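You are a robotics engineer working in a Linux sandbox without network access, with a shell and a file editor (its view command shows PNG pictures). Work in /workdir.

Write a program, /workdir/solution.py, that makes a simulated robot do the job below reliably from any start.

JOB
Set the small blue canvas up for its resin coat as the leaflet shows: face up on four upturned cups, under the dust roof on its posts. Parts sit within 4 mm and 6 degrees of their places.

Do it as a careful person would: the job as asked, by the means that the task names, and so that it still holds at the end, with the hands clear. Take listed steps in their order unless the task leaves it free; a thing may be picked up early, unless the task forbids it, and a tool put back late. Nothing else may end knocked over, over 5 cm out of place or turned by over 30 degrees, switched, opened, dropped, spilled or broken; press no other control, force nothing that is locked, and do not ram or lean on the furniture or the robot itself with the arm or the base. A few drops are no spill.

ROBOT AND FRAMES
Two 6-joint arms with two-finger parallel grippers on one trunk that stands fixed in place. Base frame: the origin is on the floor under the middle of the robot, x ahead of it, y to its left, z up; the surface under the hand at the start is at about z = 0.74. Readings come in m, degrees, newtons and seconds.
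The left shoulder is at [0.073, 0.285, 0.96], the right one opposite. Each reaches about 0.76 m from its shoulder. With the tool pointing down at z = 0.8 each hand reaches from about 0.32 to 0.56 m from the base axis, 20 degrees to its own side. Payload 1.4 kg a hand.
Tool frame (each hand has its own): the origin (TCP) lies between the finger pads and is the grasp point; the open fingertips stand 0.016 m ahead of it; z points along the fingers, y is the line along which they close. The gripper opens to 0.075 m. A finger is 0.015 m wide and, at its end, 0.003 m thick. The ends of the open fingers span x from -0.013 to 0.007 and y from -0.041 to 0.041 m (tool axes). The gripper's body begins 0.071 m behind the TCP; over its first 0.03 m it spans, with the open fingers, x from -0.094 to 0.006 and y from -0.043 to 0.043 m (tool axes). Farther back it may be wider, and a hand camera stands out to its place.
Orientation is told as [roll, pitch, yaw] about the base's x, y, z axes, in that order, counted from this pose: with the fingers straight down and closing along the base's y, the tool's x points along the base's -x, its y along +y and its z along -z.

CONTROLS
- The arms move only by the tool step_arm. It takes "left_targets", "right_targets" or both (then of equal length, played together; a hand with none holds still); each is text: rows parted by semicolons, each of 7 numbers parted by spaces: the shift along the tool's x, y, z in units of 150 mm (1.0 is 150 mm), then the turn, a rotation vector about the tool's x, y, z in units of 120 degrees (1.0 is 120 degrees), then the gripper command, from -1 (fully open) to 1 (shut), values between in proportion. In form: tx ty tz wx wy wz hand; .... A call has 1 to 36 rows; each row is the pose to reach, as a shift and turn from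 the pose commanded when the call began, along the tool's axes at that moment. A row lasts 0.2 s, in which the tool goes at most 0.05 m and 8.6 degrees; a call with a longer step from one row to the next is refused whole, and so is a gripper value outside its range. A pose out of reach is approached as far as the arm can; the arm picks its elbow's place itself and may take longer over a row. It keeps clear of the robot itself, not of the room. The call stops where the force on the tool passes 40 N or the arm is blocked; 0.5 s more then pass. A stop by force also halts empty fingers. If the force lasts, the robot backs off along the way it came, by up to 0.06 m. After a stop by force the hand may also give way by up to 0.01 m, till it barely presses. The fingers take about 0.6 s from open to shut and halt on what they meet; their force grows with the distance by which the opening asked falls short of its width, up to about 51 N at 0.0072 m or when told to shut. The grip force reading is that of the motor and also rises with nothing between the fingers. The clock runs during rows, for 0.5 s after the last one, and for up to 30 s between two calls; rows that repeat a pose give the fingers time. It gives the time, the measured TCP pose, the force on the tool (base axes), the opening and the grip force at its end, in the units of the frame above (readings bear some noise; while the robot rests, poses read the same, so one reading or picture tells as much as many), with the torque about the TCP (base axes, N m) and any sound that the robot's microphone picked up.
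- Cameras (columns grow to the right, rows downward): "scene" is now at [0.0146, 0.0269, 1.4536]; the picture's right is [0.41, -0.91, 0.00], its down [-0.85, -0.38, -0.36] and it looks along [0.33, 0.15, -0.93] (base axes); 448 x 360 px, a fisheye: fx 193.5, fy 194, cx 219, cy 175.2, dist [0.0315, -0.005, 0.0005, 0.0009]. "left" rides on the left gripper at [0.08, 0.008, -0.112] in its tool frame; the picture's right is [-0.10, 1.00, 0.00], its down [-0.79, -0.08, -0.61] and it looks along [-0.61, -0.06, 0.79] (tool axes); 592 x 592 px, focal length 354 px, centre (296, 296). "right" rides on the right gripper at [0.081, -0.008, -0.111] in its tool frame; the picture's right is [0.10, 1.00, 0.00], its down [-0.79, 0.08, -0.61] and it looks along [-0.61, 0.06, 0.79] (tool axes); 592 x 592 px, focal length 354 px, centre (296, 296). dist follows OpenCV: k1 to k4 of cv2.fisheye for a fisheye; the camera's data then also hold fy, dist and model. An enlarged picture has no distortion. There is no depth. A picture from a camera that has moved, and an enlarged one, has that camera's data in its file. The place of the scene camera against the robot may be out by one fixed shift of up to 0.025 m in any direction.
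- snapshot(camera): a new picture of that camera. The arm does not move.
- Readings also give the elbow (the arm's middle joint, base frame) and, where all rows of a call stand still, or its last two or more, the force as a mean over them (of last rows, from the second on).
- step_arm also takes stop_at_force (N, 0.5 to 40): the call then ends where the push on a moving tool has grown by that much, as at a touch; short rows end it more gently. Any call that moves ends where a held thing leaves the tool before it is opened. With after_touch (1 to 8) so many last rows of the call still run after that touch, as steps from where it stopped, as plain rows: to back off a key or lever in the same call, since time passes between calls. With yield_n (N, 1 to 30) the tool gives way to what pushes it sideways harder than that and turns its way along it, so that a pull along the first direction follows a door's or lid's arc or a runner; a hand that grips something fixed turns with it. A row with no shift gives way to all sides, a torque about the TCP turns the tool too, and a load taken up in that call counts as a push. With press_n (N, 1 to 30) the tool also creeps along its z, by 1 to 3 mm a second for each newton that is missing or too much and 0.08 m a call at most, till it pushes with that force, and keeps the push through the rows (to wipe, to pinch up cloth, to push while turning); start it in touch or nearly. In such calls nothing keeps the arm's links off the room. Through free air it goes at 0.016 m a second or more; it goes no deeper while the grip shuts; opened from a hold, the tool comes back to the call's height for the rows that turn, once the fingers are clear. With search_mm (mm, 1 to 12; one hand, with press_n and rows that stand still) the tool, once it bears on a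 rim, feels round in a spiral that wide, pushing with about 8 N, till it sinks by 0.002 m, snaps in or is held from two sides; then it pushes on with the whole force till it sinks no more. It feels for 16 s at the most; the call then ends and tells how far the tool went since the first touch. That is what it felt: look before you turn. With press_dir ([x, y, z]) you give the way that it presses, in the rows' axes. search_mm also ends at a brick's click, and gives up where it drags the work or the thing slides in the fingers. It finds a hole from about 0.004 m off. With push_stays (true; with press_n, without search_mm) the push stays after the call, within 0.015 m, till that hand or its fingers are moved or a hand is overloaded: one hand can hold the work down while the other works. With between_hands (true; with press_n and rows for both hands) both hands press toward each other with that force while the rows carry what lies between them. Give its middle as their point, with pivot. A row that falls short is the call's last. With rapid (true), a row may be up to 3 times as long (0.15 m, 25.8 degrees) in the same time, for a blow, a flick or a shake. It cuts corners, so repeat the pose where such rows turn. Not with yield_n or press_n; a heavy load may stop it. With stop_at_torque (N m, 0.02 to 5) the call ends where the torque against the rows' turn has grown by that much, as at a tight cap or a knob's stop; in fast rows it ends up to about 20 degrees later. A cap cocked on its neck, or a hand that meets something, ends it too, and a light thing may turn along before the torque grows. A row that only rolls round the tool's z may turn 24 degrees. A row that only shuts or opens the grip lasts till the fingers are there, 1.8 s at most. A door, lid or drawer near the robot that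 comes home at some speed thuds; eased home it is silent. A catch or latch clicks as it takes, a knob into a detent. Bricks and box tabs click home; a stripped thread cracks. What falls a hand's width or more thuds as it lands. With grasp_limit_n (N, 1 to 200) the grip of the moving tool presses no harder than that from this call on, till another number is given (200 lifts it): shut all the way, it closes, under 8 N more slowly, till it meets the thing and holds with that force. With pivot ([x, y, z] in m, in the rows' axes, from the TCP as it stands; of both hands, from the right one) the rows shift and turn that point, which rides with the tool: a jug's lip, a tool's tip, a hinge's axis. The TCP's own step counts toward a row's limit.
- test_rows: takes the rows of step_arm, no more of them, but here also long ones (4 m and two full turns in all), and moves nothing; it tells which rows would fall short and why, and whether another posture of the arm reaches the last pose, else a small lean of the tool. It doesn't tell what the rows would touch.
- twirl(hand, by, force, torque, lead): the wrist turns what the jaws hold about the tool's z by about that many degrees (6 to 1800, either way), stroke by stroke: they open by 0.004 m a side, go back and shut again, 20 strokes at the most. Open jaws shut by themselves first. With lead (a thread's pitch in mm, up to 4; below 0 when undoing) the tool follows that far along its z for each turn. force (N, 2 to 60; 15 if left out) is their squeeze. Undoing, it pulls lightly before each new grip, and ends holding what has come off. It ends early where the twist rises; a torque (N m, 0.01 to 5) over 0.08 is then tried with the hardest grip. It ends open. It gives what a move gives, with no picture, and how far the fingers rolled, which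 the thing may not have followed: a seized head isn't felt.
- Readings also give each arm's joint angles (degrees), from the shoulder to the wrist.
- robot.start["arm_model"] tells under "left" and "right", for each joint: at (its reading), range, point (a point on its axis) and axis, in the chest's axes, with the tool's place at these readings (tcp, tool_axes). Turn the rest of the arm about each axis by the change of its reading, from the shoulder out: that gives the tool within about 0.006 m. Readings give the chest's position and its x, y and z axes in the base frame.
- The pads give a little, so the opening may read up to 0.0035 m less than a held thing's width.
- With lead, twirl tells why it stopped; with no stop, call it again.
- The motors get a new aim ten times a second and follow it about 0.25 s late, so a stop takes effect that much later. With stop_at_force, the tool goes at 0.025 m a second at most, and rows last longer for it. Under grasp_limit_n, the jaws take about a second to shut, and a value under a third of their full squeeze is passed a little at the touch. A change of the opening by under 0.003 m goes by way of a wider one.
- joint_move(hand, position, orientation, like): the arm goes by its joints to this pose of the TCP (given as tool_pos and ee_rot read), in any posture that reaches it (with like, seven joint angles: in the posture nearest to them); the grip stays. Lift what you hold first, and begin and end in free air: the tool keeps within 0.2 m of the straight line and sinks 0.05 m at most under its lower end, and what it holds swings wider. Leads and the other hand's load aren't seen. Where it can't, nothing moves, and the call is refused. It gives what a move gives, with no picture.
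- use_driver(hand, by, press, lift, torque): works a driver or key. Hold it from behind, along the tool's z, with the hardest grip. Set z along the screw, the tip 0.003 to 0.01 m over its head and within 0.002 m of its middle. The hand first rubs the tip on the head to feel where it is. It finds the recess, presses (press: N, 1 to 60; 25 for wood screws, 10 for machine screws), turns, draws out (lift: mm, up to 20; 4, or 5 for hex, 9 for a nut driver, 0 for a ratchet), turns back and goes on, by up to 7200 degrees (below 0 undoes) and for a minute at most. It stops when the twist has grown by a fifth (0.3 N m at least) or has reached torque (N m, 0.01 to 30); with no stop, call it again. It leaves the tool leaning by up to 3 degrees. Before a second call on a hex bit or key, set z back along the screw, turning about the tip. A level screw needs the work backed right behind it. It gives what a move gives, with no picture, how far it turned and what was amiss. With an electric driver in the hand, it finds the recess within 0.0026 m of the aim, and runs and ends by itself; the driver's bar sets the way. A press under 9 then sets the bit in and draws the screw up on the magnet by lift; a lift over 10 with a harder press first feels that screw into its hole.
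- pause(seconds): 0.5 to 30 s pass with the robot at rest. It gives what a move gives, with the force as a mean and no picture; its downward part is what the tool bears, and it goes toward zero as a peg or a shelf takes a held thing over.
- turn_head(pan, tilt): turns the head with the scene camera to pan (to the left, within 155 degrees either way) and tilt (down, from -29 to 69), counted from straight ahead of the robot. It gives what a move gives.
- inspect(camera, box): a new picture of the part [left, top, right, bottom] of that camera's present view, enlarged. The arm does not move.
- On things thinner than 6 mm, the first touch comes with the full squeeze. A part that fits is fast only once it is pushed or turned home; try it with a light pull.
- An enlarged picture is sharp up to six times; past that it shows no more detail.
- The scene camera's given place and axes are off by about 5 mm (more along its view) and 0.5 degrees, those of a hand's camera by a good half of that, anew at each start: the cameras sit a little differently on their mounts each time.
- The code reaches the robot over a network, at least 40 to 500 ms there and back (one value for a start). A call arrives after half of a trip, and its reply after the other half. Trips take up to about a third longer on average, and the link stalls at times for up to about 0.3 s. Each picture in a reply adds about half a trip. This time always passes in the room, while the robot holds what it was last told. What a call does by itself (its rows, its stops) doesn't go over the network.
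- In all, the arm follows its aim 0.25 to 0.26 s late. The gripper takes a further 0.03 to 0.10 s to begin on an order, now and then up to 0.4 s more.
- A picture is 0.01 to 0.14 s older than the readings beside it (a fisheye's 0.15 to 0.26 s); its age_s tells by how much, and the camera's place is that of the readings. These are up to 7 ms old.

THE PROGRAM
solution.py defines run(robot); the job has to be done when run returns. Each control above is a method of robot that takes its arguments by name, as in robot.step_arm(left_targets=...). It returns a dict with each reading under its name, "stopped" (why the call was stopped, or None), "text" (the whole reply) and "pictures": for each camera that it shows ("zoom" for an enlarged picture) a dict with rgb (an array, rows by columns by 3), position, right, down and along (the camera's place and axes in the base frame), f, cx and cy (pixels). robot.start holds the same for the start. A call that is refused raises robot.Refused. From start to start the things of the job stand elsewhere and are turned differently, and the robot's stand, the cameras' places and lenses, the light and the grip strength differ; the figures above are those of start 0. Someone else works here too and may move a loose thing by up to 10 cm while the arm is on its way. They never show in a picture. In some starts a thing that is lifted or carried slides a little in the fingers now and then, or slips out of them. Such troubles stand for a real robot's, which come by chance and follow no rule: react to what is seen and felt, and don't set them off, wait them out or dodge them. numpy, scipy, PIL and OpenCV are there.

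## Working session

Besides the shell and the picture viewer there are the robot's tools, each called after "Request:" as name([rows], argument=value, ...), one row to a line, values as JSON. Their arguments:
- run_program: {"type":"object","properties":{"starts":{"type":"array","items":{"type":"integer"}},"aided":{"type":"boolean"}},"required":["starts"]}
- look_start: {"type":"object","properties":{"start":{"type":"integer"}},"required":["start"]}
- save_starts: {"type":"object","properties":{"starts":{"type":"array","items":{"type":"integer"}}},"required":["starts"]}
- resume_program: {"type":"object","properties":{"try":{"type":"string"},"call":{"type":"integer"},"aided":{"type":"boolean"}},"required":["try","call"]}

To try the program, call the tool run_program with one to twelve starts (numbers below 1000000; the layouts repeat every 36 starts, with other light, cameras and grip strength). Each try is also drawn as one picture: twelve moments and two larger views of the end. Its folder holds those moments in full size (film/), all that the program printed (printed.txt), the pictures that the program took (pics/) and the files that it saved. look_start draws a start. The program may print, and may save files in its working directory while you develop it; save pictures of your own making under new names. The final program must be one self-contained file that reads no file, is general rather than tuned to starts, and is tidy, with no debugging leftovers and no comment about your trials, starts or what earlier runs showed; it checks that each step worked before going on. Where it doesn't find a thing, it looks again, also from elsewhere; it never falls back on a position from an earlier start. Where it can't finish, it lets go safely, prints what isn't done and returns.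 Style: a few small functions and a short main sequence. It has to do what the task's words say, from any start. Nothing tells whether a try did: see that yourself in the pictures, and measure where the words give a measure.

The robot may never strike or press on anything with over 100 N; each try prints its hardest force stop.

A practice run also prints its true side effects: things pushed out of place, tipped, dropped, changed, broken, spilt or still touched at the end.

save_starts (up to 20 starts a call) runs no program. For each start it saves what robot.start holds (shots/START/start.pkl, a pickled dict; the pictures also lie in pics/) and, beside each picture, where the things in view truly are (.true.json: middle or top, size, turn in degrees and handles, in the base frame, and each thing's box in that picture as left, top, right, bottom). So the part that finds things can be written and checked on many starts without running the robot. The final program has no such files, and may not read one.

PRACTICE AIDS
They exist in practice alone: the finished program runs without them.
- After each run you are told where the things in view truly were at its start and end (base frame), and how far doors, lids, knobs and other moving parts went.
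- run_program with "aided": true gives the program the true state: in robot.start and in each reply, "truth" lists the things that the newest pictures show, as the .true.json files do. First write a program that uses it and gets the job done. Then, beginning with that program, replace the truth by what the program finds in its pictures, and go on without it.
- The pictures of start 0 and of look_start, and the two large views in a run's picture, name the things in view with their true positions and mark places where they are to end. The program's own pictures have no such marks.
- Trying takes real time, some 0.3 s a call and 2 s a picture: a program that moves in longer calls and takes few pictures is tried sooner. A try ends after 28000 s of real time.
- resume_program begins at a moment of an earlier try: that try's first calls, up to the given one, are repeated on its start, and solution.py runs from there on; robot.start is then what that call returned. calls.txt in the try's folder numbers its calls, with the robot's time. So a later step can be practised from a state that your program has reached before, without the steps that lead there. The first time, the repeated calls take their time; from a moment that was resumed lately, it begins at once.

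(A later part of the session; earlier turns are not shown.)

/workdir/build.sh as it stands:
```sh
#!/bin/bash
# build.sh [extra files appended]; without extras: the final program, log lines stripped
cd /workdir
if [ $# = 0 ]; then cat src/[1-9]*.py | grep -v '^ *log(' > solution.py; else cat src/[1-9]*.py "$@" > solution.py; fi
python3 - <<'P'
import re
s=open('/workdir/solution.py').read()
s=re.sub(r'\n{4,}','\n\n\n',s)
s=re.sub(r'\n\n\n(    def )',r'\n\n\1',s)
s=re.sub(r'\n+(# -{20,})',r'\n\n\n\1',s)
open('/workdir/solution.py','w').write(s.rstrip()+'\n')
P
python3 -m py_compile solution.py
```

View /workdir/runs/049_start158/film.png

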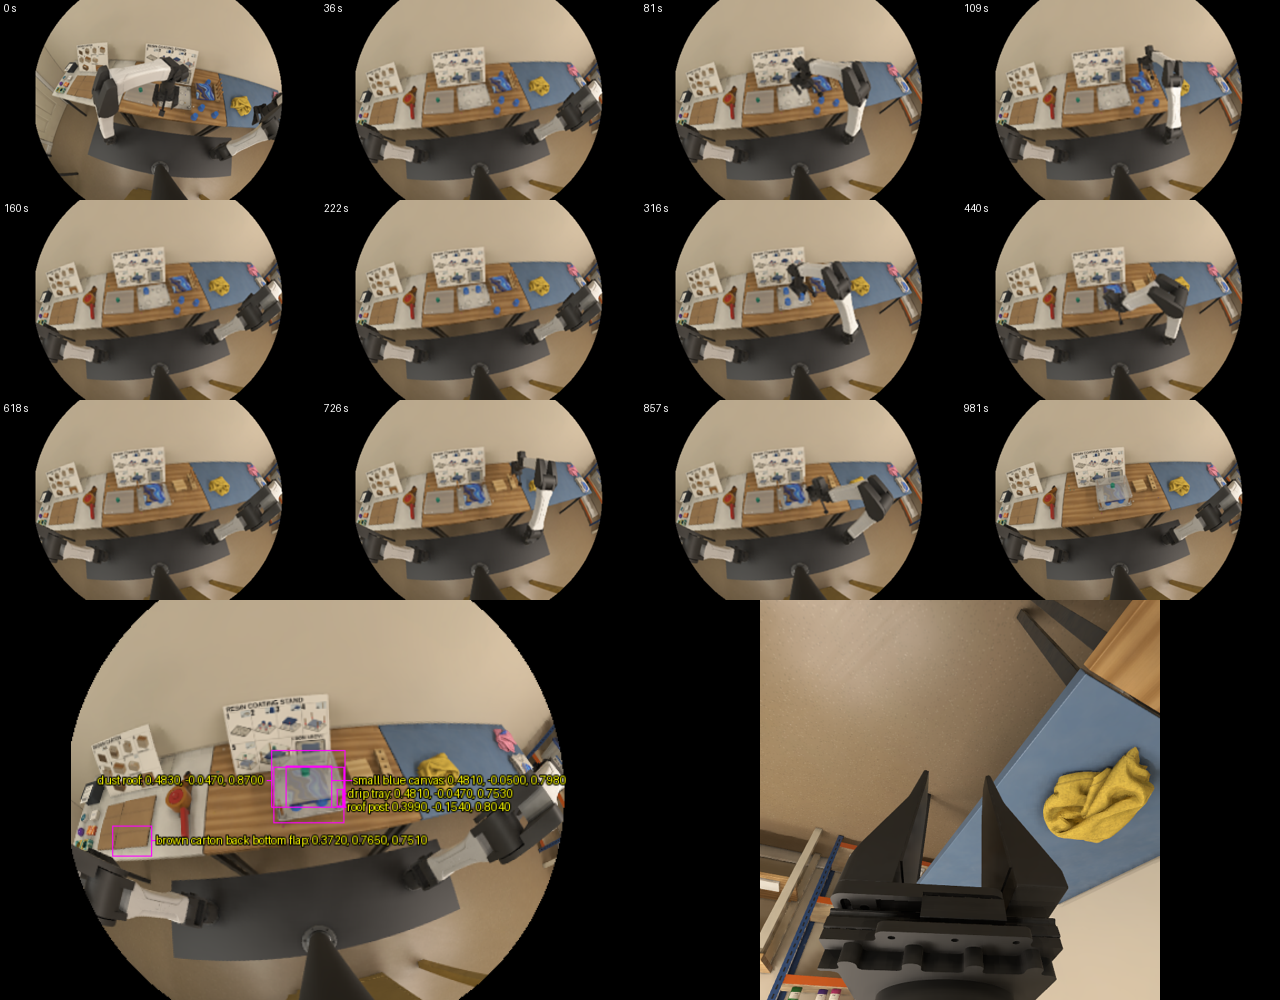

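```bash
cd /workdir && ls pics | head -40; ls runs | head -8; ls runs/001*/pics | head -20
```

```text
m.png
m1.png
002_start1
004_start0
005_start0
006_start0
007_start0
008_start0
008_start2
009_start0ls: cannot access 'runs/001*/pics': No such file or directory
```

```bash
cd /workdir && ls runs/002_start1 runs/002_start1/pics | head -40; ls runs/049_start158/pics | head -20; df -h . | tail -1
```

```text
runs/002_start1:
pics

runs/002_start1/pics:
000_left.json
000_left.png
000_right.json
000_right.png
000_scene.json
000_scene.png
000_left.json
000_left.png
000_right.json
000_right.png
000_scene.json
000_scene.png
003_scene.json
003_scene.png
009_zoom.json
009_zoom.png
011_zoom.json
011_zoom.png
012_zoom.json
012_zoom.png
013_zoom.json
013_zoom.png
014_zoom.json
014_zoom.png
016_zoom.json
016_zoom.png
/dev/vda        252G   27G   56G  33% /
```

View /workdir/runs/049_start158/pics/012_zoom.png

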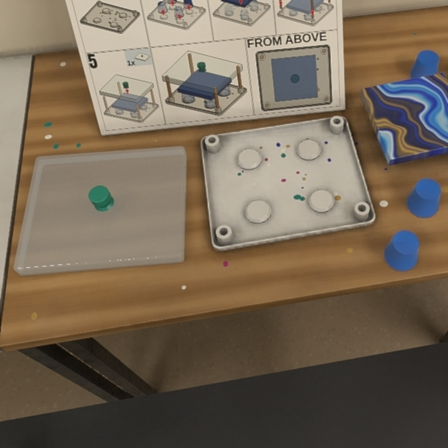

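```bash
cd /workdir && head -5 runs/049_start156/calls.txt; grep -n -i "reach" runs/049_start156/calls.txt | cut -c1-300; grep -n "joint_move" runs/049_start156/calls.txt | cut -c1-250; cat src/dev.py | head -70
```

```text
1 1.4 s turn_head
2 3.0 s pause
3 3.1 s snapshot
4 3.9 s joint_move
5 8.3 s step_arm
4:4 3.9 s joint_move
6:6 9.1 s joint_move
398:398 679.5 s joint_move


# ======== development logging (not part of the final program)
import pickle, sys, os, time, traceback
np.set_printoptions(precision=1, suppress=True, linewidth=200)
MM = np.array([1000, 1000, 1000, 1, 1, 1])
_log = open('log.txt', 'w'); _S = dict(n=0, call=0, truth=[], bench=None)
def log(*a):
    b = _S['bench']
    print(f"[{_S['call']} {b.now['time_s'] if b else 0:.0f}s]", *a, file=_log, flush=True)
def brief(at): return f"{(at[:3,3]*1000).round(1)} yaw {yaw(at):.1f} lean {lean(at):.1f}"
def _err(part, at, t):
    b = _S['bench']; tr = [x for x in _S['truth'] if x['name'] == 'drip tray']
    if tr: _S['tray'] = tr[0]
    if not b.all('tray') or 'tray' not in _S or not t['size']: return ''
    return 1000 * (apply(at, [0, 0, t['size'][2] / 2]) - apply(b.the('tray').at, [0, 0, .013]) - t['centre'] + _S['tray']['centre'])
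_fit0 = Fit.__init__
def _fit(self, view, shape, guess, spread, before=None):
    _fit0(self, view, shape, guess, spread, before); views = [view]
    fr = sys._getframe(1); names = []; part = None
    while fr and len(names) < 4:
        names += [fr.f_code.co_name] * (fr.f_code.co_name not in ('fit', '<genexpr>', 'fit_held', '<listcomp>')); part = part or fr.f_locals.get('part'); fr = fr.f_back
    if 'seek' in names or (names[0] == 'find_held' and 'holds' in sys._getframe(3 + (sys._getframe(3).f_code.co_name == '<listcomp>')).f_locals): return
    if names[0] == 'update' and (self.hidden or (self.share > .5 and apart(self.at, guess) < .002)): return
    _S['n'] += 1; nm = getattr(part, 'name', '')
    t = [x for x in _S['truth'] if nm and x['name'].split()[-1] == nm]
    t = min(t, key=lambda x: norm(np.array(x['centre'][:2]) - self.at[:2, 3])) if t else None
    log(f"  fit{_S['n']} {names[1]}/{names[0]} {nm} sh {self.share:.2f} n {self.count} {brief(self.at)} d {((self.at-guess)[:3,3]*1000).round(1)}",
        f"T {[round(c*1000) for c in t['centre']]} {t['yaw']} {t['tilt']} E {_err(part, self.at, t)}" if t else '')
    ims = []
    for v in views:
        e = shape((inv(self.at) @ v.at)[:3, 3])
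        if not len(e): continue
        px = v.pixels(apply(self.at, e[:, :3])); ok = sample(v.free, px[None])[0] > 0
        img = np.ascontiguousarray(v.rgb, np.uint8).copy()
        cv2.drawContours(img, cv2.findContours(v.free, cv2.RETR_LIST, cv2.CHAIN_APPROX_SIMPLE)[0], -1, (255, 255, 0), 1)
        for p in px[ok]: cv2.circle(img, (int(p[0] * 16), int(p[1] * 16)), 12, (255, 0, 0), -1, cv2.LINE_AA, 4)
        ims.append(np.pad(img, ((0, max(0, 592 - img.shape[0])), (0, 0), (0, 0)))[:592])
    if ims: cv2.imwrite(f"fit{_S['n']:03d}.jpg", np.hstack(ims)[..., ::-1], [cv2.IMWRITE_JPEG_QUALITY, 90])
    b = _S['bench']
    with open('fits.pkl', 'ab') as f:
        pickle.dump(dict(n=_S['n'], name=nm, by=names, guess=guess, spread=spread, at=self.at, share=self.share, truth=_S['truth'],
                     parts=[(p.name, p.at, p is part) for p in b.parts] if b else [],
                     views=[(cv2.imencode('.png', np.dstack([np.uint8(v.rgb), v.free]))[1], v.at, v.f, v.centre) for v in views]), f)
Fit.__init__ = _fit
_call0 = Bench.call
def _call(self, control, **k):
    _S['bench'] = self; _S['call'] += 1
    r = _call0(self, control, **k)
    if r.get('truth') and r.get('pictures'): _S['truth'] = r['truth']
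    if hasattr(self, 'arms') and self.parts:
        with open('states.pkl', 'ab') as f:
            pickle.dump((_S['call'], dict(head=self.head, fisheye={**self.fisheye, 'rgb': None},
                parts=[{k: v for k, v in vars(p).items() if k not in ('edges', 'body', 'period', 'warmth', 'last_view')} for p in self.parts],
                arms={s: {**{k: v for k, v in vars(a).items() if k not in ('bench', 'lens')}, 'held': self.parts.index(a.held) if a.held else None} for s, a in self.arms.items()})), f)
    if r.get('stopped'): log('STOPPED', control, r['stopped'])
    snd = [l for l in r['text'].splitlines() if 'sound' in l.lower() or 'heard' in l.lower()]
    if snd: log('SOUND', snd)
    return r
Bench.call = _call
def _trouble(self, *a):
    Exception.__init__(self, *a); log('TROUBLE', *a)
Trouble.__init__ = _trouble
_learn0 = Arm.learn
def _learn(self, s):
    _learn0(self, s); log('  learn', self.side, 'err', self.error * ([1] * 6 + [1000] * 3))
Arm.learn = _learn
_play0 = Arm.play
def _play(self, path, *a, **k):
    try: _play0(self, path, *a, **k)
```

```bash
cd /workdir && ./build.sh src/dev.py && cat sum.py
```

```text
"""sum.py PREFIX: one line per move"""
import sys,glob,re
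for run in sorted(glob.glob(f'/workdir/runs/{sys.argv[1]}*')):
    print('##',run.split('/')[-1]); cur=None; L=[]
    for l in open(run+'/log.txt'):
        m=re.match(r'\[(\d+) \d+s\]\s+(.*)',l)
        if not m: continue
        c,t=m[1],' '.join(m[2].split()).replace('[ ','[')
        if t.startswith('=='): L.append([f"{c} {t.split()[1]}"]); n=0
        elif not L: 
            if 'TROUBLE' in t: print(c,t)
        elif t.startswith('easiest'): L[-1].append(t.split()[1][0]+t.split()[2])
        elif t.startswith('miss'):
            n+=1
            if L[-1][-1].startswith('m#'): L[-1].pop()
            L[-1].append(f"m#{n}")
        elif t.startswith('foot'): L[-1].append('f'+re.sub(r'(-?\d+\.\d*)',lambda m:str(round(float(m[1]))),t[5:]))
        elif t.startswith(('way','lay ','left')): L[-1].append(t)
        elif t.startswith(('TROUBLE','STOPPED','SOUND')): L[-1].append(f'@{c} '+t[:110])
    print(' | '.join(' '.join(x) for x in L))
```

Request:
run_program(starts=[159,160,161,162,163,164,165,166], aided=true)

```text
start 159: the program ran to its end; ended at 900 s after 446 calls; force stops 0; side effects: none; picture: runs/050_start159/film.png
truly, at the start (base frame, m): drip tray middle [0.452, 0.055, 0.753], turned -89.0 degrees; riser cup middle [0.286, -0.122, 0.762], turned -143.0 degrees; riser cup middle [0.348, -0.231, 0.762], turned -94.0 degrees; riser cup middle [0.306, -0.33, 0.762], turned 172.0 degrees; riser cup middle [0.385, -0.12, 0.762], turned -179.0 degrees; small blue canvas middle [0.524, -0.217, 0.784], turned -88.0 degrees; roof post middle [0.415, -0.344, 0.804], turned -90.0 degrees; roof post middle [0.459, -0.345, 0.804], turned -90.0 degrees; roof post middle [0.503, -0.345, 0.804], turned -90.0 degrees; roof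 post middle [0.547, -0.345, 0.804], turned -90.0 degrees; dust roof middle [0.441, 0.33, 0.766], turned -89.0 degrees; yellow t-shirt middle [0.443, -0.581, 0.766], its own corners (two of the hem, then the upper outer ends) [[0.461, -0.589, 0.741], [0.427, -0.531, 0.741], [0.405, -0.494, 0.745], [0.509, -0.654, 0.741]], the middle of its top edge [0.442, -0.466, 0.741], 24% lying open; post holder middle [0.481, -0.345, 0.753], turned -90.0 degrees; canvas block middle [0.524, -0.217, 0.757], turned -88.0 degrees; coating leaflet middle [0.681, 0.122, 0.873], turned -89.0 degrees
truly, at the end (base frame, m): drip tray middle [0.451, 0.055, 0.753], turned -89.0 degrees; riser cup middle [0.4, 0.103, 0.766], turned -111.0 degrees; riser cup middle [0.402, 0.003, 0.766], turned -117.0 degrees; small blue canvas middle [0.453, 0.055, 0.798], turned -179.0 degrees; roof post middle [0.535, 0.161, 0.804], turned -18.0 degrees; roof post middle [0.365, 0.159, 0.804], turned -26.0 degrees; roof post middle [0.538, -0.049, 0.804], turned -50.0 degrees; roof post middle [0.368, -0.051, 0.804], turned -43.0 degrees; dust roof middle [0.451, 0.056, 0.87], turned -89.0 degrees; yellow t-shirt middle [0.443, -0.581, 0.766], its own corners (two of the hem, then the upper outer ends) [[0.461, -0.589, 0.741], [0.427, -0.531, 0.741], [0.405, -0.494, 0.745], [0.509, -0.654, 0.741]], the middle of its top edge [0.442, -0.466, 0.741], 24% lying open; red tape gun middle [0.445, 0.589, 0.769], turned 10.0 degrees
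truly, parts that move: brown carton right bottom flap turns from 90 (shut) to 0 (open) degrees: -0 at the start, -0 to -0 on the way, -0 at the end
The canvas lies on its cups under the roof.

start 160: the program ran to its end; ended at 898 s after 455 calls; force stops 0; side effects: none; picture: runs/050_start160/film.png
truly, at the start (base frame, m): drip tray middle [0.492, -0.29, 0.753], turned -92.0 degrees; riser cup middle [0.329, -0.199, 0.762], turned 176.0 degrees; riser cup middle [0.363, -0.479, 0.762], turned 98.0 degrees; riser cup middle [0.36, -0.638, 0.762], turned -93.0 degrees; riser cup middle [0.332, -0.323, 0.762], turned 100.0 degrees; small blue canvas middle [0.526, -0.54, 0.784], turned -101.0 degrees; roof post middle [0.433, -0.681, 0.804], turned -86.0 degrees; roof post middle [0.476, -0.678, 0.804], turned -86.0 degrees; roof post middle [0.52, -0.675, 0.804], turned -86.0 degrees; roof post middle [0.564, -0.671, 0.804], turned -86.0 degrees; dust roof middle [0.464, -0.014, 0.766], turned 168.0 degrees; post holder middle [0.498, -0.676, 0.753], turned -86.0 degrees; canvas block middle [0.526, -0.54, 0.757], turned -101.0 degrees; red tape gun middle [0.495, 0.239, 0.769], turned 10.0 degrees
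truly, at the end (base frame, m): drip tray middle [0.492, -0.29, 0.753], turned -92.0 degrees; riser cup middle [0.442, -0.238, 0.766], turned 171.0 degrees; riser cup middle [0.542, -0.24, 0.766], turned -33.0 degrees; riser cup middle [0.44, -0.338, 0.766], turned 105.0 degrees; small blue canvas middle [0.492, -0.289, 0.798], turned -91.0 degrees; roof post middle [0.58, -0.188, 0.804], turned -44.0 degrees; roof post middle [0.573, -0.397, 0.804], turned -38.0 degrees; roof post middle [0.41, -0.183, 0.804], turned -26.0 degrees; roof post middle [0.404, -0.392, 0.804], turned -62.0 degrees; dust roof middle [0.491, -0.289, 0.87], turned 89.0 degrees; brown carton back bottom flap middle [0.372, 0.515, 0.751], turned to 0.0 degrees (shut 90.0, open 0.0); brown carton front bottom flap middle [0.372, 0.665, 0.742], turned to 0.0 degrees (shut 90.0, open 0.0); brown carton left bottom flap middle [0.376, 0.7, 0.748], turned to 0.0 degrees (shut 90.0, open 0.0); brown carton back wall middle [0.461, 0.515, 0.751], turned to 178.0 degrees (shut 90.0, open 0.0)
truly, parts that move: brown carton back bottom flap turns from 90 (shut) to 0 (open) degrees: 0 at the start, 0 to 0 on the way, 0 at the end; brown carton front bottom flap turns from 90 (shut) to 0 (open) degrees: 0 at the start, 0 to 0 on the way, 0 at the end; brown carton left bottom flap turns from 90 (shut) to 0 (open) degrees: 0 at the start, 0 to 0 on the way, 0 at the end; brown carton back wall turns from 90 (shut) to 0 (open) degrees: 178 at the start, 178 to 178 on the way, 178 at the end; brown carton right bottom flap turns from 90 (shut) to 0 (open) degrees: -0 at the start, -0 to -0 on the way, -0 at the end; brown carton right wall turns from 90 (shut) to 0 (open) degrees: 2 at the start, 2 to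 2 on the way, 2 at the end
Trouble: the right arm stopped: stopped in row 15 (right hand): the held thing left the tool; the commanded pose is now the measured one
Trouble: the right arm stopped: stopped in row 7 (right hand): the held thing left the tool; the commanded pose is now the measured one
Trouble: a post does not enter its socket
The canvas lies on its cups under the roof.

start 161: the program ran to its end; ended at 1028 s after 452 calls; force stops 0; side effects: none; picture: runs/050_start161/film.png
truly, at the start (base frame, m): drip tray middle [0.369, 0.059, 0.753], turned -95.0 degrees; riser cup middle [0.272, -0.369, 0.762], turned -176.0 degrees; riser cup middle [0.237, -0.222, 0.762], turned -19.0 degrees; riser cup middle [0.256, -0.3, 0.762], turned -90.0 degrees; riser cup middle [0.35, -0.144, 0.762], turned -95.0 degrees; small blue canvas middle [0.476, -0.202, 0.784], turned -89.0 degrees; roof post middle [0.395, -0.329, 0.804], turned -92.0 degrees; roof post middle [0.439, -0.33, 0.804], turned -92.0 degrees; roof post middle [0.483, -0.331, 0.804], turned -92.0 degrees; roof post middle [0.527, -0.332, 0.804], turned -92.0 degrees; dust roof middle [0.381, 0.334, 0.766], turned -89.0 degrees; yellow t-shirt middle [0.393, -0.581, 0.766], its own corners (two of the hem, then the upper outer ends) [[0.411, -0.589, 0.741], [0.377, -0.531, 0.741], [0.355, -0.494, 0.745], [0.459, -0.654, 0.741]], the middle of its top edge [0.392, -0.466, 0.741], 24% lying open; coating leaflet middle [0.611, 0.196, 0.873], turned -87.0 degrees; post holder middle [0.461, -0.33, 0.753], turned -92.0 degrees; canvas block middle [0.476, -0.202, 0.757], turned -89.0 degrees
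truly, at the end (base frame, m): drip tray middle [0.369, 0.059, 0.753], turned -95.0 degrees; riser cup middle [0.323, 0.111, 0.766], turned -55.0 degrees; riser cup middle [0.314, 0.013, 0.766], turned 101.0 degrees; small blue canvas middle [0.369, 0.057, 0.798], turned -94.0 degrees; roof post middle [0.462, 0.157, 0.804], turned 7.0 degrees; roof post middle [0.293, 0.17, 0.804], turned -23.0 degrees; roof post middle [0.445, -0.052, 0.804], turned -52.0 degrees; roof post middle [0.275, -0.039, 0.804], turned -34.0 degrees; dust roof middle [0.368, 0.06, 0.87], turned -94.0 degrees; yellow t-shirt middle [0.393, -0.581, 0.766], its own corners (two of the hem, then the upper outer ends) [[0.411, -0.589, 0.741], [0.377, -0.531, 0.741], [0.355, -0.494, 0.745], [0.459, -0.654, 0.741]], the middle of its top edge [0.392, -0.466, 0.741], 24% lying open; red tape gun middle [0.395, 0.589, 0.769], turned 10.0 degrees; brown carton back bottom flap middle [0.273, 0.865, 0.751], turned to 0.0 degrees (shut 90.0, open 0.0); post holder middle [0.455, -0.33, 0.753], turned -91.0 degrees
truly, parts that move: brown carton back bottom flap turns from 90 (shut) to 0 (open) degrees: 0 at the start, 0 to 0 on the way, 0 at the end; brown carton right bottom flap turns from 90 (shut) to 0 (open) degrees: -0 at the start, -0 to -0 on the way, -0 at the end; brown carton right wall turns from 90 (shut) to 0 (open) degrees: 2 at the start, 2 to 2 on the way, 2 at the end
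The canvas lies on its cups under the roof.

start 162: the program ran to its end; ended at 764 s after 442 calls; force stops 0; side effects: none; picture: runs/050_start162/film.png
truly, at the start (base frame, m): drip tray middle [0.401, 0.061, 0.753], turned 91.0 degrees; riser cup middle [0.309, -0.134, 0.762], turned -76.0 degrees; riser cup middle [0.349, -0.334, 0.762], turned -72.0 degrees; riser cup middle [0.24, -0.33, 0.762], turned 106.0 degrees; riser cup middle [0.354, -0.246, 0.762], turned -179.0 degrees; small blue canvas middle [0.499, -0.204, 0.784], turned -89.0 degrees; roof post middle [0.444, -0.331, 0.804], turned -92.0 degrees; roof post middle [0.488, -0.332, 0.804], turned -92.0 degrees; roof post middle [0.532, -0.334, 0.804], turned -92.0 degrees; roof post middle [0.576, -0.336, 0.804], turned -92.0 degrees; dust roof middle [0.415, 0.326, 0.766], turned -91.0 degrees; yellow t-shirt middle [0.443, -0.581, 0.766], its own corners (two of the hem, then the upper outer ends) [[0.461, -0.589, 0.741], [0.427, -0.531, 0.741], [0.405, -0.494, 0.745], [0.509, -0.654, 0.741]], the middle of its top edge [0.442, -0.466, 0.741], 24% lying open; canvas block middle [0.499, -0.204, 0.757], turned -89.0 degrees; post holder middle [0.51, -0.333, 0.753], turned -92.0 degrees
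truly, at the end (base frame, m): drip tray middle [0.4, 0.06, 0.753], turned 90.0 degrees; riser cup middle [0.35, 0.01, 0.766], turned 82.0 degrees; riser cup middle [0.35, 0.11, 0.766], turned -138.0 degrees; small blue canvas middle [0.399, 0.06, 0.798], turned -180.0 degrees; roof post middle [0.484, 0.166, 0.804], turned -11.0 degrees; roof post middle [0.314, 0.164, 0.804], turned -30.0 degrees; roof post middle [0.486, -0.044, 0.804], turned -60.0 degrees; roof post middle [0.316, -0.046, 0.804], turned -48.0 degrees; dust roof middle [0.401, 0.059, 0.87], turned -89.0 degrees; yellow t-shirt middle [0.443, -0.581, 0.766], its own corners (two of the hem, then the upper outer ends) [[0.461, -0.589, 0.741], [0.427, -0.531, 0.741], [0.405, -0.494, 0.745], [0.509, -0.654, 0.741]], the middle of its top edge [0.442, -0.466, 0.741], 24% lying open; red tape gun middle [0.445, 0.589, 0.769], turned 10.0 degrees
truly, parts that move: brown carton right bottom flap turns from 90 (shut) to 0 (open) degrees: -0 at the start, -0 to -0 on the way, -0 at the end
The canvas lies on its cups under the roof.

start 163: the program ran to its end; ended at 826 s after 449 calls; force stops 0; side effects: none; picture: runs/050_start163/film.png
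truly, at the start (base frame, m): drip tray middle [0.486, -0.105, 0.753], turned -90.0 degrees; riser cup middle [0.34, -0.296, 0.762], turned -102.0 degrees; riser cup middle [0.45, -0.291, 0.762], turned -110.0 degrees; riser cup middle [0.367, -0.537, 0.762], turned -12.0 degrees; riser cup middle [0.332, -0.142, 0.762], turned 100.0 degrees; small blue canvas middle [0.584, -0.366, 0.784], turned -90.0 degrees; roof post middle [0.482, -0.486, 0.804], turned -94.0 degrees; roof post middle [0.526, -0.489, 0.804], turned -94.0 degrees; roof post middle [0.57, -0.492, 0.804], turned -94.0 degrees; roof post middle [0.613, -0.496, 0.804], turned -94.0 degrees; dust roof middle [0.508, 0.168, 0.766], turned -80.0 degrees; yellow t-shirt middle [0.493, -0.731, 0.766], its own corners (two of the hem, then the upper outer ends) [[0.511, -0.739, 0.741], [0.477, -0.681, 0.741], [0.455, -0.644, 0.745], [0.559, -0.804, 0.741]], the middle of its top edge [0.492, -0.616, 0.741], 24% lying open; post holder middle [0.548, -0.491, 0.753], turned -94.0 degrees
truly, at the end (base frame, m): drip tray middle [0.486, -0.106, 0.753], turned -90.0 degrees; riser cup middle [0.437, -0.156, 0.766], turned -79.0 degrees; riser cup middle [0.437, -0.056, 0.766], turned 106.0 degrees; small blue canvas middle [0.486, -0.107, 0.798], turned -90.0 degrees; roof post middle [0.571, 0.0, 0.804], turned -61.0 degrees; roof post middle [0.572, -0.21, 0.804], turned -48.0 degrees; roof post middle [0.401, -0.001, 0.804], turned -31.0 degrees; roof post middle [0.401, -0.211, 0.804], turned -54.0 degrees; dust roof middle [0.485, -0.106, 0.87], turned -90.0 degrees; brown carton back bottom flap middle [0.372, 0.715, 0.751], turned to 0.0 degrees (shut 90.0, open 0.0); brown carton back wall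 middle [0.461, 0.715, 0.751], turned to 178.0 degrees (shut 90.0, open 0.0)
truly, parts that move: brown carton back bottom flap turns from 90 (shut) to 0 (open) degrees: 0 at the start, 0 to 0 on the way, 0 at the end; brown carton back wall turns from 90 (shut) to 0 (open) degrees: 178 at the start, 178 to 178 on the way, 178 at the end; brown carton right bottom flap turns from 90 (shut) to 0 (open) degrees: -0 at the start, -0 to -0 on the way, -0 at the end; brown carton right wall turns from 90 (shut) to 0 (open) degrees: 2 at the start, 2 to 2 on the way, 2 at the end
The canvas lies on its cups under the roof.

start 164: the program ran to its end; ended at 1092 s after 430 calls; force stops 0; side effects: none; picture: runs/050_start164/film.png
truly, at the start (base frame, m): drip tray middle [0.454, -0.035, 0.753], turned -98.0 degrees; riser cup middle [0.347, -0.239, 0.762], turned -98.0 degrees; riser cup middle [0.322, -0.334, 0.762], turned 171.0 degrees; riser cup middle [0.34, -0.432, 0.762], turned 103.0 degrees; riser cup middle [0.28, -0.141, 0.762], turned 131.0 degrees; small blue canvas middle [0.52, -0.31, 0.784], turned -100.0 degrees; roof post middle [0.41, -0.433, 0.804], turned -90.0 degrees; roof post middle [0.454, -0.433, 0.804], turned -90.0 degrees; roof post middle [0.498, -0.433, 0.804], turned -90.0 degrees; roof post middle [0.542, -0.433, 0.804], turned -90.0 degrees; dust roof middle [0.412, 0.247, 0.766], turned 170.0 degrees; yellow t-shirt middle [0.443, -0.681, 0.766], its own corners (two of the hem, then the upper outer ends) [[0.461, -0.689, 0.741], [0.427, -0.631, 0.741], [0.405, -0.594, 0.745], [0.509, -0.754, 0.741]], the middle of its top edge [0.442, -0.566, 0.741], 24% lying open; post holder middle [0.476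, -0.433, 0.753], turned -90.0 degrees; canvas block middle [0.52, -0.31, 0.757], turned -100.0 degrees; coating leaflet middle [0.69, 0.005, 0.873], turned -90.0 degrees
truly, at the end (base frame, m): drip tray middle [0.454, -0.036, 0.753], turned -98.0 degrees; small blue canvas middle [0.52, -0.31, 0.784], turned -100.0 degrees; roof post middle [0.41, -0.433, 0.804], turned -90.0 degrees; roof post middle [0.454, -0.433, 0.804], turned -90.0 degrees; roof post middle [0.498, -0.433, 0.804], turned -90.0 degrees; roof post middle [0.542, -0.433, 0.804], turned -90.0 degrees; dust roof middle [0.412, 0.247, 0.766], turned 170.0 degrees; brown carton right bottom flap middle [0.326, 0.73, 0.744], turned to -0.0 degrees (shut 90.0, open 0.0); brown carton back bottom flap middle [0.322, 0.765, 0.751], turned to 0.0 degrees (shut 90.0, open 0.0); yellow t-shirt middle [0.443, -0.681, 0.766], its own corners (two of the hem, then the upper outer ends) [[0.461, -0.689, 0.741], [0.427, -0.631, 0.741], [0.405, -0.594, 0.745], [0.509, -0.754, 0.741]], the middle of its top edge [0.442, -0.566, 0.741], 24% lying open; red tape gun middle [0.445, 0.489, 0.769], turned 10.0 degrees; brown carton right wall middle [0.411, 0.73, 0.744], turned to 2.0 degrees (shut 90.0, open 0.0); post holder middle [0.476, -0.433, 0.753], turned -90.0 degrees; brown carton back wall middle [0.411, 0.765, 0.751], turned to 178.0 degrees (shut 90.0, open 0.0)
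truly, parts that move: brown carton back bottom flap turns from 90 (shut) to 0 (open) degrees: 0 at the start, 0 to 0 on the way, 0 at the end; brown carton back wall turns from 90 (shut) to 0 (open) degrees: 178 at the start, 178 to 178 on the way, 178 at the end; brown carton right bottom flap turns from 90 (shut) to 0 (open) degrees: -0 at the start, -0 to -0 on the way, -0 at the end; brown carton right wall turns from 90 (shut) to 0 (open) degrees: 2 at the start, 2 to 2 on the way, 2 at the end
Trouble: the right arm stopped: stopped in row 14 (right hand): the held thing left the tool; the commanded pose is now the measured one
Trouble: the cup is not where it was
Trouble: the cup is not to be found
Trouble: the cup is not where it was
Trouble: the cup is not where it was
Trouble: the cup is not to be found
Trouble: the cup is not where it was
Trouble: the cup is not to be found
Trouble: the cup is not to be found
Trouble: the cup is not where it was
Not in place: cup, canvas, post, post, post, post, roof

start 165: the program ran to its end; ended at 854 s after 441 calls; force stops 0; side effects: none; picture: runs/050_start165/film.png
truly, at the start (base frame, m): drip tray middle [0.364, 0.026, 0.753], turned -87.0 degrees; riser cup middle [0.311, -0.266, 0.762], turned -4.0 degrees; riser cup middle [0.227, -0.21, 0.762], turned -132.0 degrees; riser cup middle [0.232, -0.375, 0.762], turned -19.0 degrees; riser cup middle [0.358, -0.185, 0.762], turned -78.0 degrees; small blue canvas middle [0.522, -0.208, 0.784], turned -81.0 degrees; roof post middle [0.366, -0.341, 0.804], turned -92.0 degrees; roof post middle [0.41, -0.343, 0.804], turned -92.0 degrees; roof post middle [0.454, -0.344, 0.804], turned -92.0 degrees; roof post middle [0.498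, -0.346, 0.804], turned -92.0 degrees; dust roof middle [0.344, 0.31, 0.766], turned 87.0 degrees; yellow t-shirt middle [0.393, -0.581, 0.766], its own corners (two of the hem, then the upper outer ends) [[0.411, -0.589, 0.741], [0.377, -0.531, 0.741], [0.355, -0.494, 0.745], [0.459, -0.654, 0.741]], the middle of its top edge [0.392, -0.466, 0.741], 24% lying open; post holder middle [0.432, -0.343, 0.753], turned -92.0 degrees; coating leaflet middle [0.6, 0.124, 0.873], turned -92.0 degrees; canvas block middle [0.522, -0.208, 0.757], turned -81.0 degrees
truly, at the end (base frame, m): drip tray middle [0.363, 0.024, 0.753], turned -88.0 degrees; riser cup middle [0.312, 0.071, 0.766], turned 23.0 degrees; riser cup middle [0.315, -0.029, 0.766], turned -64.0 degrees; small blue canvas middle [0.362, 0.025, 0.798], turned -178.0 degrees; roof post middle [0.444, 0.133, 0.804], turned -9.0 degrees; roof post middle [0.274, 0.126, 0.804], turned -15.0 degrees; roof post middle [0.453, -0.077, 0.804], turned -63.0 degrees; roof post middle [0.283, -0.084, 0.804], turned -35.0 degrees; dust roof middle [0.365, 0.024, 0.87], turned 93.0 degrees; yellow t-shirt middle [0.393, -0.581, 0.766], its own corners (two of the hem, then the upper outer ends) [[0.411, -0.589, 0.741], [0.377, -0.531, 0.741], [0.355, -0.494, 0.745], [0.459, -0.654, 0.741]], the middle of its top edge [0.392, -0.466, 0.741], 24% lying open; red tape gun middle [0.395, 0.589, 0.769], turned 10.0 degrees; brown carton back bottom flap middle [0.273, 0.865, 0.751], turned to 0.0 degrees (shut 90.0, open 0.0); post holder middle [0.431, -0.344, 0.753], turned -92.0 degrees
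truly, parts that move: brown carton back bottom flap turns from 90 (shut) to 0 (open) degrees: 0 at the start, 0 to 0 on the way, 0 at the end; brown carton right bottom flap turns from 90 (shut) to 0 (open) degrees: -0 at the start, -0 to -0 on the way, -0 at the end; brown carton right wall turns from 90 (shut) to 0 (open) degrees: 2 at the start, 2 to 2 on the way, 2 at the end
The canvas lies on its cups under the roof.

start 166: the program ran to its end; ended at 836 s after 416 calls; force stops 0; side effects: none; picture: runs/050_start166/film.png
truly, at the start (base frame, m): drip tray middle [0.501, -0.098, 0.753], turned -88.0 degrees; riser cup middle [0.32, -0.131, 0.762], turned 69.0 degrees; riser cup middle [0.33, -0.215, 0.762], turned 57.0 degrees; riser cup middle [0.373, -0.469, 0.762], turned -111.0 degrees; riser cup middle [0.366, -0.357, 0.762], turned 108.0 degrees; small blue canvas middle [0.505, -0.349, 0.784], turned -85.0 degrees; roof post middle [0.571, -0.491, 0.804], turned -93.0 degrees; roof post middle [0.615, -0.493, 0.804], turned -93.0 degrees; dust roof middle [0.467, 0.173, 0.766], turned -86.0 degrees; canvas block middle [0.505, -0.349, 0.757], turned -85.0 degrees; post holder middle [0.549, -0.49, 0.753], turned -93.0 degrees
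truly, at the end (base frame, m): drip tray middle [0.503, -0.097, 0.753], turned -87.0 degrees; riser cup middle [0.452, -0.05, 0.766], turned 66.0 degrees; riser cup middle [0.456, -0.151, 0.766], turned 60.0 degrees; riser cup middle [0.552, -0.045, 0.766], turned -53.0 degrees; small blue canvas middle [0.502, -0.097, 0.798], turned 2.0 degrees; roof post middle [0.583, 0.012, 0.804], turned -58.0 degrees; roof post middle [0.593, -0.198, 0.804], turned -57.0 degrees; roof post middle [0.413, 0.004, 0.804], turned -10.0 degrees; roof post middle [0.423, -0.206, 0.804], turned -57.0 degrees; dust roof middle [0.503, -0.098, 0.87], turned -87.0 degrees; brown carton back bottom flap middle [0.372, 0.715, 0.751], turned to 0.0 degrees (shut 90.0, open 0.0)
truly, parts that move: brown carton back bottom flap turns from 90 (shut) to 0 (open) degrees: 0 at the start, 0 to 0 on the way, 0 at the end; brown carton right bottom flap turns from 90 (shut) to 0 (open) degrees: -0 at the start, -0 to -0 on the way, -0 at the end; brown carton right wall turns from 90 (shut) to 0 (open) degrees: 2 at the start, 2 to 2 on the way, 2 at the end
The canvas lies on its cups under the roof.
```

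```bash
cd /workdir && python3 sum.py 050_start164 | cut -c1-1500; python3 sum.py 050_start160 | cut -c1-900; cat sl.sh
```

```text
## 050_start164
41 cup r2.0 m#1 | 73 cup r0.9 m#1 | 101 cup r1.0 m#1 | 129 cup r0.7 @137 STOPPED step_arm stopped in row 14 (right hand): the held thing left the tool; the commanded pose is now the m @137 TROUBLE the right arm stopped: stopped in row 14 (right hand): the held thing left the tool; the commanded pos | 158 cup r0.7 @162 TROUBLE the cup is not where it was | 182 cup @194 TROUBLE the cup is not to be found | 210 cup r9.6 @224 TROUBLE the cup is not where it was | 244 cup r9.4 @258 TROUBLE the cup is not where it was | 278 cup @290 TROUBLE the cup is not to be found | 306 cup r9.7 @320 TROUBLE the cup is not where it was | 340 cup @352 TROUBLE the cup is not to be found | 368 cup @380 TROUBLE the cup is not to be found | 396 cup r9.6 @410 TROUBLE the cup is not where it was
## 050_start160
31 cup r1.1 @39 STOPPED step_arm stopped in row 15 (right hand): the held thing left the tool; the commanded pose is now the m @39 TROUBLE the right arm stopped: stopped in row 15 (right hand): the held thing left the tool; the commanded pos | 58 cup r1.0 m#1 | 86 cup r0.9 @95 STOPPED step_arm stopped in row 7 (right hand): the held thing left the tool; the commanded pose is now the me @95 TROUBLE the right arm stopped: stopped in row 7 (right hand): the held thing left the tool; the commanded pose | 116 cup r0.9 m#1 | 144 cup r0.7 m#1 | 172 cup r0.7 m#1 | 200 canvas r13.9 way -11 10 slant 20 lay -2 26 m#1 | 226 canvas r2.4 left 4.5 1.1 left 3.0 -0.1 | 244 post r2.8 m#1 f[0 0 -8] f[1 0 -19] | 282 post r2.9 m#1 f[5 -4 1] @300 TROUBLE a post does not enter its socket | 302 post m#3 f[0 0 -7] f[0 0 -22] | 340 post r3.5 m#3 f[0 0 -6] f[1 0 -22] | 384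 post r4.1 m#2 f[0 0 -6] f[2 0 -22] | 423 
#!/bin/bash
# sl.sh RUN A B [grep-pattern]
awk -F'[][ ]' -v a=$2 -v b=$3 '$2>=a && $2<=b' /workdir/runs/$1/log.txt | grep -v "refit tray\|learn" | grep "${4:-.}" | sed 's/  */ /g; s/\[ /[/g; s/ \]/]/g; s/\([0-9][0-9][0-9]\)\.[0-9]*/\1/g; s/ [0-9]*s\]/]/; s/relocate\/refit/rr/' | cut -c1-${W:-150}
```

View /workdir/runs/050_start164/film.png

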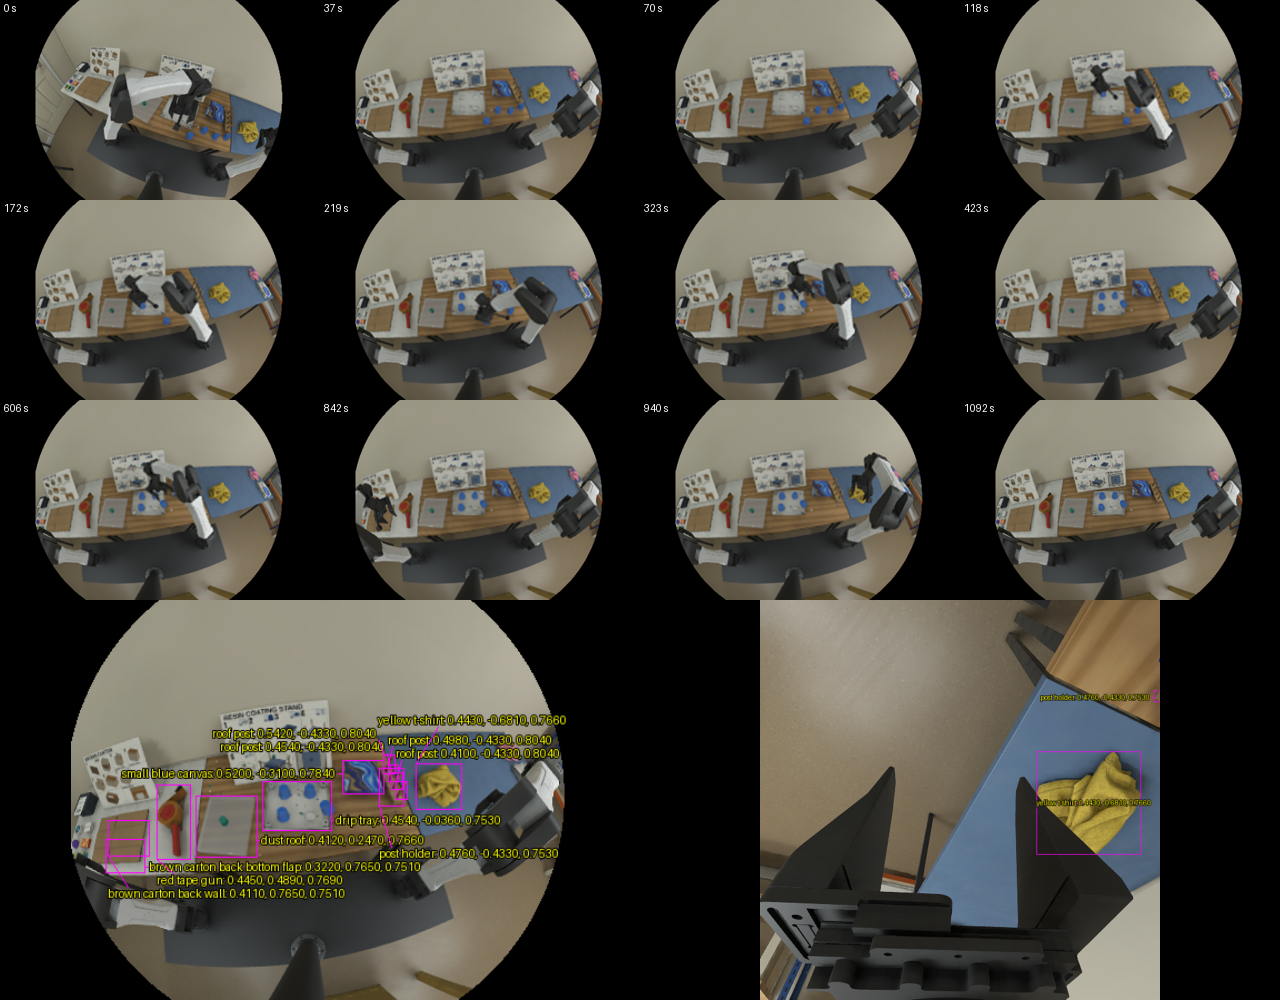

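```bash
cd /workdir && W=170 ./sl.sh 050_start164 136 226 | grep -v "tray\|play" | head -60
```

```text
[136] step/glide r n11 [310 -316 804] lag [-1.5 0.3 -1.4] q [-9 18 127 32 2 -1] w 43.4 g 13.2 F [-1.7, 0.4, -0.1]
[137] STOPPED step_arm stopped in row 14 (right hand): the held thing left the tool; the commanded pose is now the measured one
[137] TROUBLE the right arm stopped: stopped in row 14 (right hand): the held thing left the tool; the commanded pose is now the measured one
[137] hover/travel r n15 [397 -112 841] lag [0. 0. 0.] q [26 38 85 55 4 4] w 30.0 g 0.0 F [5.9, 4.3, -0.6]
[139] release/grip r n4 [396 -113 841] lag [-1.1 -1. -0.4] q [26 38 85 55 4 4] w 29.7 g 0.1 F [1.1, 0.9, -1.9]
[140] withdraw/glide r n12 [400 -113 893] lag [1.4 -0.2 2.1] q [26 35 78 65 4 4] w 29.7 g 0.0 F [2.7, 1.2, 0.1]
[142] park/travel r n20 [120 -509 998] lag [-1.1 2.8 -5.4] q [-75 -1 100 75 0 0] w 29.7 g 0.1 F [0.4, 2.0, -3.8]
[149] fit84 rr canvas sh 0.92 n 221 [512 -294 775] yaw 80.3 lean 0.0 d [0. -0. 0.] T [520, -310, 784] -100 0 E [-1. -0.1 0.]
[149] fit85 rr canvas sh 0.92 n 221 [512 -294 775] yaw 80.3 lean 0.0 d [0. 0. 0.] T [520, -310, 784] -100 0 E [-1. -0.1 0.]
[150] fit86 rr canvas sh 0.90 n 217 [513 -293 775] yaw 80.4 lean 0.0 d [0.4 0.1 0.] T [520, -310, 784] -100 0 E [-0.6 0. 0.]
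[150] fit87 rr canvas sh 0.90 n 217 [513 -293 775] yaw 80.4 lean 0.0 d [-0. -0. 0.] T [520, -310, 784] -100 0 E [-0.6 0. 0.]
[150] fit88 attempt/update cup sh 0.10 n 3 [400 -110 744] yaw 39.0 lean 0.0 d [0.2 -0.4 0.] T [411, -141, 774] -168 20 E [-4.1 14.6 -7.5]
[151] fit89 rr cup sh 0.71 n 22 [408 -121 744] yaw 39.0 lean 0.0 d [8.1 -11.2 0.] T [411, -141, 774] -168 20 E [3.8 3.8 -7.5]
[152] fit90 rr cup sh 0.71 n 22 [408 -121 744] yaw 39.0 lean 0.0 d [8.2 -11.2 0.] T [411, -141, 774] -168 20 E [3.8 3.8 -7.5]
[153] fit91 rr cup sh 0.55 n 23 [408 -121 744] yaw 0.0 lean 0.0 d [-1.3 12.4 0.] T [411, -141, 774] -168 20 E [3.8 3.7 -7.5]
[154] fit92 rr cup sh 0.59 n 22 [408 -121 744] yaw 0.0 lean 0.0 d [0.8 0.5 0.] T [411, -141, 774] -168 20 E [3.9 3.9 -7.5]
[155] fit93 rr cup sh 0.60 n 31 [385 -132 770] yaw 14.3 lean 101 d [1.1 -1.5 1.] T [411, -141, 774] -168 20 E [2.3 -2. -7.9]
[156] fit94 rr cup sh 0.42 n 18 [384 -152 768] yaw 98.1 lean 96.1 d [1.3 0. -0.7] T [411, -141, 774] -168 20 E [-23.2 -5.4 -7.6]
[157] fit95 rr cup sh 0.38 n 15 [404 -125 784] yaw -156 lean 178 d [0.4 1.5 -0.2] T [411, -141, 774] -168 20 E [-0.4 0.6 -11.7]
[158] fit96 rr cup sh 0.44 n 18 [389 -125 789] yaw 66.3 lean 176 d [1.5 -0.3 0.2] T [411, -141, 774] -168 20 E [-14.8 0.8 -7.3]
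[158] == cup [408 -121 744] yaw 39.0 lean 0.0 -> [390 -61.9 744] yaw 45.4 lean 0.0
[158] easiest right 0.7
[159] pinch/travel r n19 [402 -127 859] lag [-3.5 -5.5 4.8] q [24 36 84 57 2 -3] w 69.9 g 0.1 F [-3.1, -1.5, -0.2]
[160] fit97 pinch/register cup sh 0.55 n 24 [405 -119 745] yaw 39.0 lean 0.0 d [-3. 2. 1.1] T [411, -141, 774] -168 20 E [0.8 5.8 -6.4]
[161] pinch/glide r n13 [404 -122 814] lag [-1.5 -0.1 -0.6] q [24 40 88 49 3 -4] w 69.9 g 0.0 F [-0.5, -1.0, 0.5]
[162] fit98 pinch/register cup sh 0.36 n 16 [409 -122 744] yaw 38.9 lean 0.2 d [1. -1.6 0.] T [411, -141, 774] -168 20 E [4.8 2.3 -7.5]
[162] TROUBLE the cup is not where it was
[164] release/grip r n4 [404 -122 814] lag [-1.4 0.1 -0.5] q [25 40 88 49 3 -4] w 75.2 g 0.0 F [1.6, 0.9, -0.2]
[165] withdraw/glide r n12 [406 -122 862] lag [0.8 -0. -2.5] q [24 37 82 59 3 -3] w 75.2 g 0.1 F [3.8, 0.9, 0.1]
[166] park/travel r n19 [119 -507 998] lag [-1.7 5.3 -4.7] q [-75 -2 101 74 0 0] w 75.2 g 0.1 F [-0.9, 2.2, -2.7]
[173] fit101 rr canvas sh 0.92 n 220 [512 -294 775] yaw 80.3 lean 0.0 d [-0. 0. 0.] T [520, -310, 784] -100 0 E [-1.1 -0.1 0.]
[173] fit102 rr canvas sh 0.92 n 220 [512 -294 775] yaw 80.3 lean 0.0 d [0. -0. 0.] T [520, -310, 784] -100 0 E [-1.1 -0.1 0.]
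[174] fit103 rr canvas sh 0.92 n 220 [513 -293 775] yaw 80.4 lean 0.0 d [0.4 0.2 0.] T [520, -310, 784] -100 0 E [-0.6 0. 0.]
[174] fit104 rr canvas sh 0.91 n 218 [513 -293 775] yaw 80.4 lean 0.0 d [-0. 0. 0.] T [520, -310, 784] -100 0 E [-0.6 0. 0.]
[175] fit105 rr cup sh 0.59 n 22 [408 -121 744] yaw 39.0 lean 0.0 d [0. -0. 0.] T [411, -141, 774] -168 20 E [3.8 3.8 -7.5]
[176] fit106 rr cup sh 0.59 n 22 [408 -121 744] yaw 39.0 lean 0.0 d [0.1 -0. 0.] T [411, -141, 774] -168 20 E [3.8 3.8 -7.5]
[177] fit107 rr cup sh 0.00 n 0 [314 -800 740] yaw 0.0 lean 0.0 d [0. 0. 0.] T [411, -141, 774] -168 20 E [-90.7 -675 -11.5]
[178] fit108 rr cup sh 0.00 n 0 [298 -768 740] yaw 0.0 lean 0.0 d [0. 0. 0.] T [411, -141, 774] -168 20 E [-106 -643 -11.5]
[179] fit109 rr cup sh 0.00 n 0 [295 -800 765] yaw 24.0 lean 98.0 d [0. 0. 0.] T [411, -141, 774] -168 20 E [-88.6 -666 -11.6]
[180] fit110 rr cup sh 0.00 n 0 [291 -774 765] yaw -152 lean 98.0 d [0. 0. 0.] T [411, -141, 774] -168 20 E [-132 -660 -11.6]
[181] fit111 rr cup sh 0.00 n 0 [306 -768 785] yaw 0.0 lean 180 d [0. 0. 0.] T [411, -141, 774] -168 20 E [-98.7 -643 -11.5]
[182] fit112 rr cup sh 0.00 n 0 [266 -784 785] yaw 0.0 lean 180 d [0. 0. 0.] T [411, -141, 774] -168 20 E [-138 -659 -11.5]
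[182] == cup [408 -121 744] yaw 39.0 lean 0.0 -> [390 -61.9 744] yaw 81.4 lean 0.0
[183] scout/travel l n18 [263 189 1003] lag [-7.5 1.6 -1.] q [-30 -3 101 74 -1 0] w 75.0 g 0.1 F [-2.6, 2.0, -3.0]
[185] park/travel l n18 [114 561 1002] lag [0.3 -3. -2.1] q [75 -2 101 74 0 0] w 75.0 g 0.0 F [0.4, 1.9, 0.2]
[185] fit113 move/scout cup sh 0.49 n 24 [326 -480 740] yaw 0.0 lean 0.0 d [5.6 1.3 0.] T [411, -141, 774] -168 20 E [-78.4 -355 -11.5]
[185] fit114 move/scout cup sh 0.50 n 30 [339 -476 740] yaw 0.0 lean 0.0 d [-1.5 -2.2 0.] T [411, -141, 774] -168 20 E [-65.2 -352 -11.5]
[185] fit115 move/scout cup sh 0.28 n 17 [338 -483 765] yaw 62.5 lean 95.6 d [-2.6 -3.7 -0.4] T [411, -141, 774] -168 20 E [-55.5 -338 -11.1]
[185] fit116 move/scout cup sh 0.35 n 21 [326 -467 764] yaw -40.8 lean 96.4 d [0.8 3.7 -1.1] T [411, -141, 774] -168 20 E [-61. -357 -12.1]
[185] fit117 move/scout cup sh 0.55 n 33 [339 -474 784] yaw 119 lean 174 d [2.7 -2.5 -0.2] T [411, -141, 774] -168 20 E [-66.4 -347 -11.6]
[185] fit118 move/scout cup sh 0.36 n 20 [359 -475 784] yaw -144 lean 178 d [-12.8 -0.4 -0.8] T [411, -141, 774] -168 20 E [-44.6 -350 -12.2]
[186] scout/travel l n10 [268 445 1001] lag [-1.8 0.2 -3.3] q [31 -1 100 74 -1 -1] w 75.0 g 0.1 F [3.7, 1.9, 1.8]
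[188] park/travel l n10 [112 560 1003] lag [-1.5 -4.4 -1.3] q [75 -2 100 75 0 0] w 75.0 g 0.0 F [0.2, -3.7, -1.1]
[188] fit119 move/scout cup sh 0.21 n 12 [418 267 762] yaw -0.0 lean 0.0 d [0. 0.2 0.] T [413, 22, 766] -64.0 0 E [11.6 229 18.5]
[188] fit120 move/scout cup sh 0.06 n 3 [528 344 740] yaw 0.0 lean 0.0 d [-4. -12.2 0.] T [512, 6, 766] 119 0 E [22.8 322 -3.5]
[188] fit121 move/scout cup sh 0.36 n 20 [374 242 787] yaw 47.0 lean 98.9 d [0.2 0.1 0.4] T [413, 22, 766] -64.0 0 E [-17.1 220 18.4]
[188] fit122 move/scout cup sh 0.28 n 17 [402 307 788] yaw -97.1 lean 100 d [1.1 -1. 0.9] T [413, 22, 766] -64.0 0 E [-7.3 247 18.2]
[188] fit123 move/scout cup sh 0.33 n 20 [455 331 807] yaw 101 lean 172 d [-0.1 -0.1 -0.] T [413, 22, 766] -64.0 0 E [48.7 296 18.7]
[188] fit124 move/scout cup sh 0.22 n 13 [403 263 806] yaw -162 lean 178 d [-0.4 0.2 -0.1] T [413, 22, 766] -64.0 0 E [-3.6 224 18.4]
[189] scout/travel r n10 [264 -404 1003] lag [-3.9 0.4 -0.3] q [-30 -2 100 74 0 0] w 75.2 g 0.1 F [-2.0, -1.2, -0.3]
```

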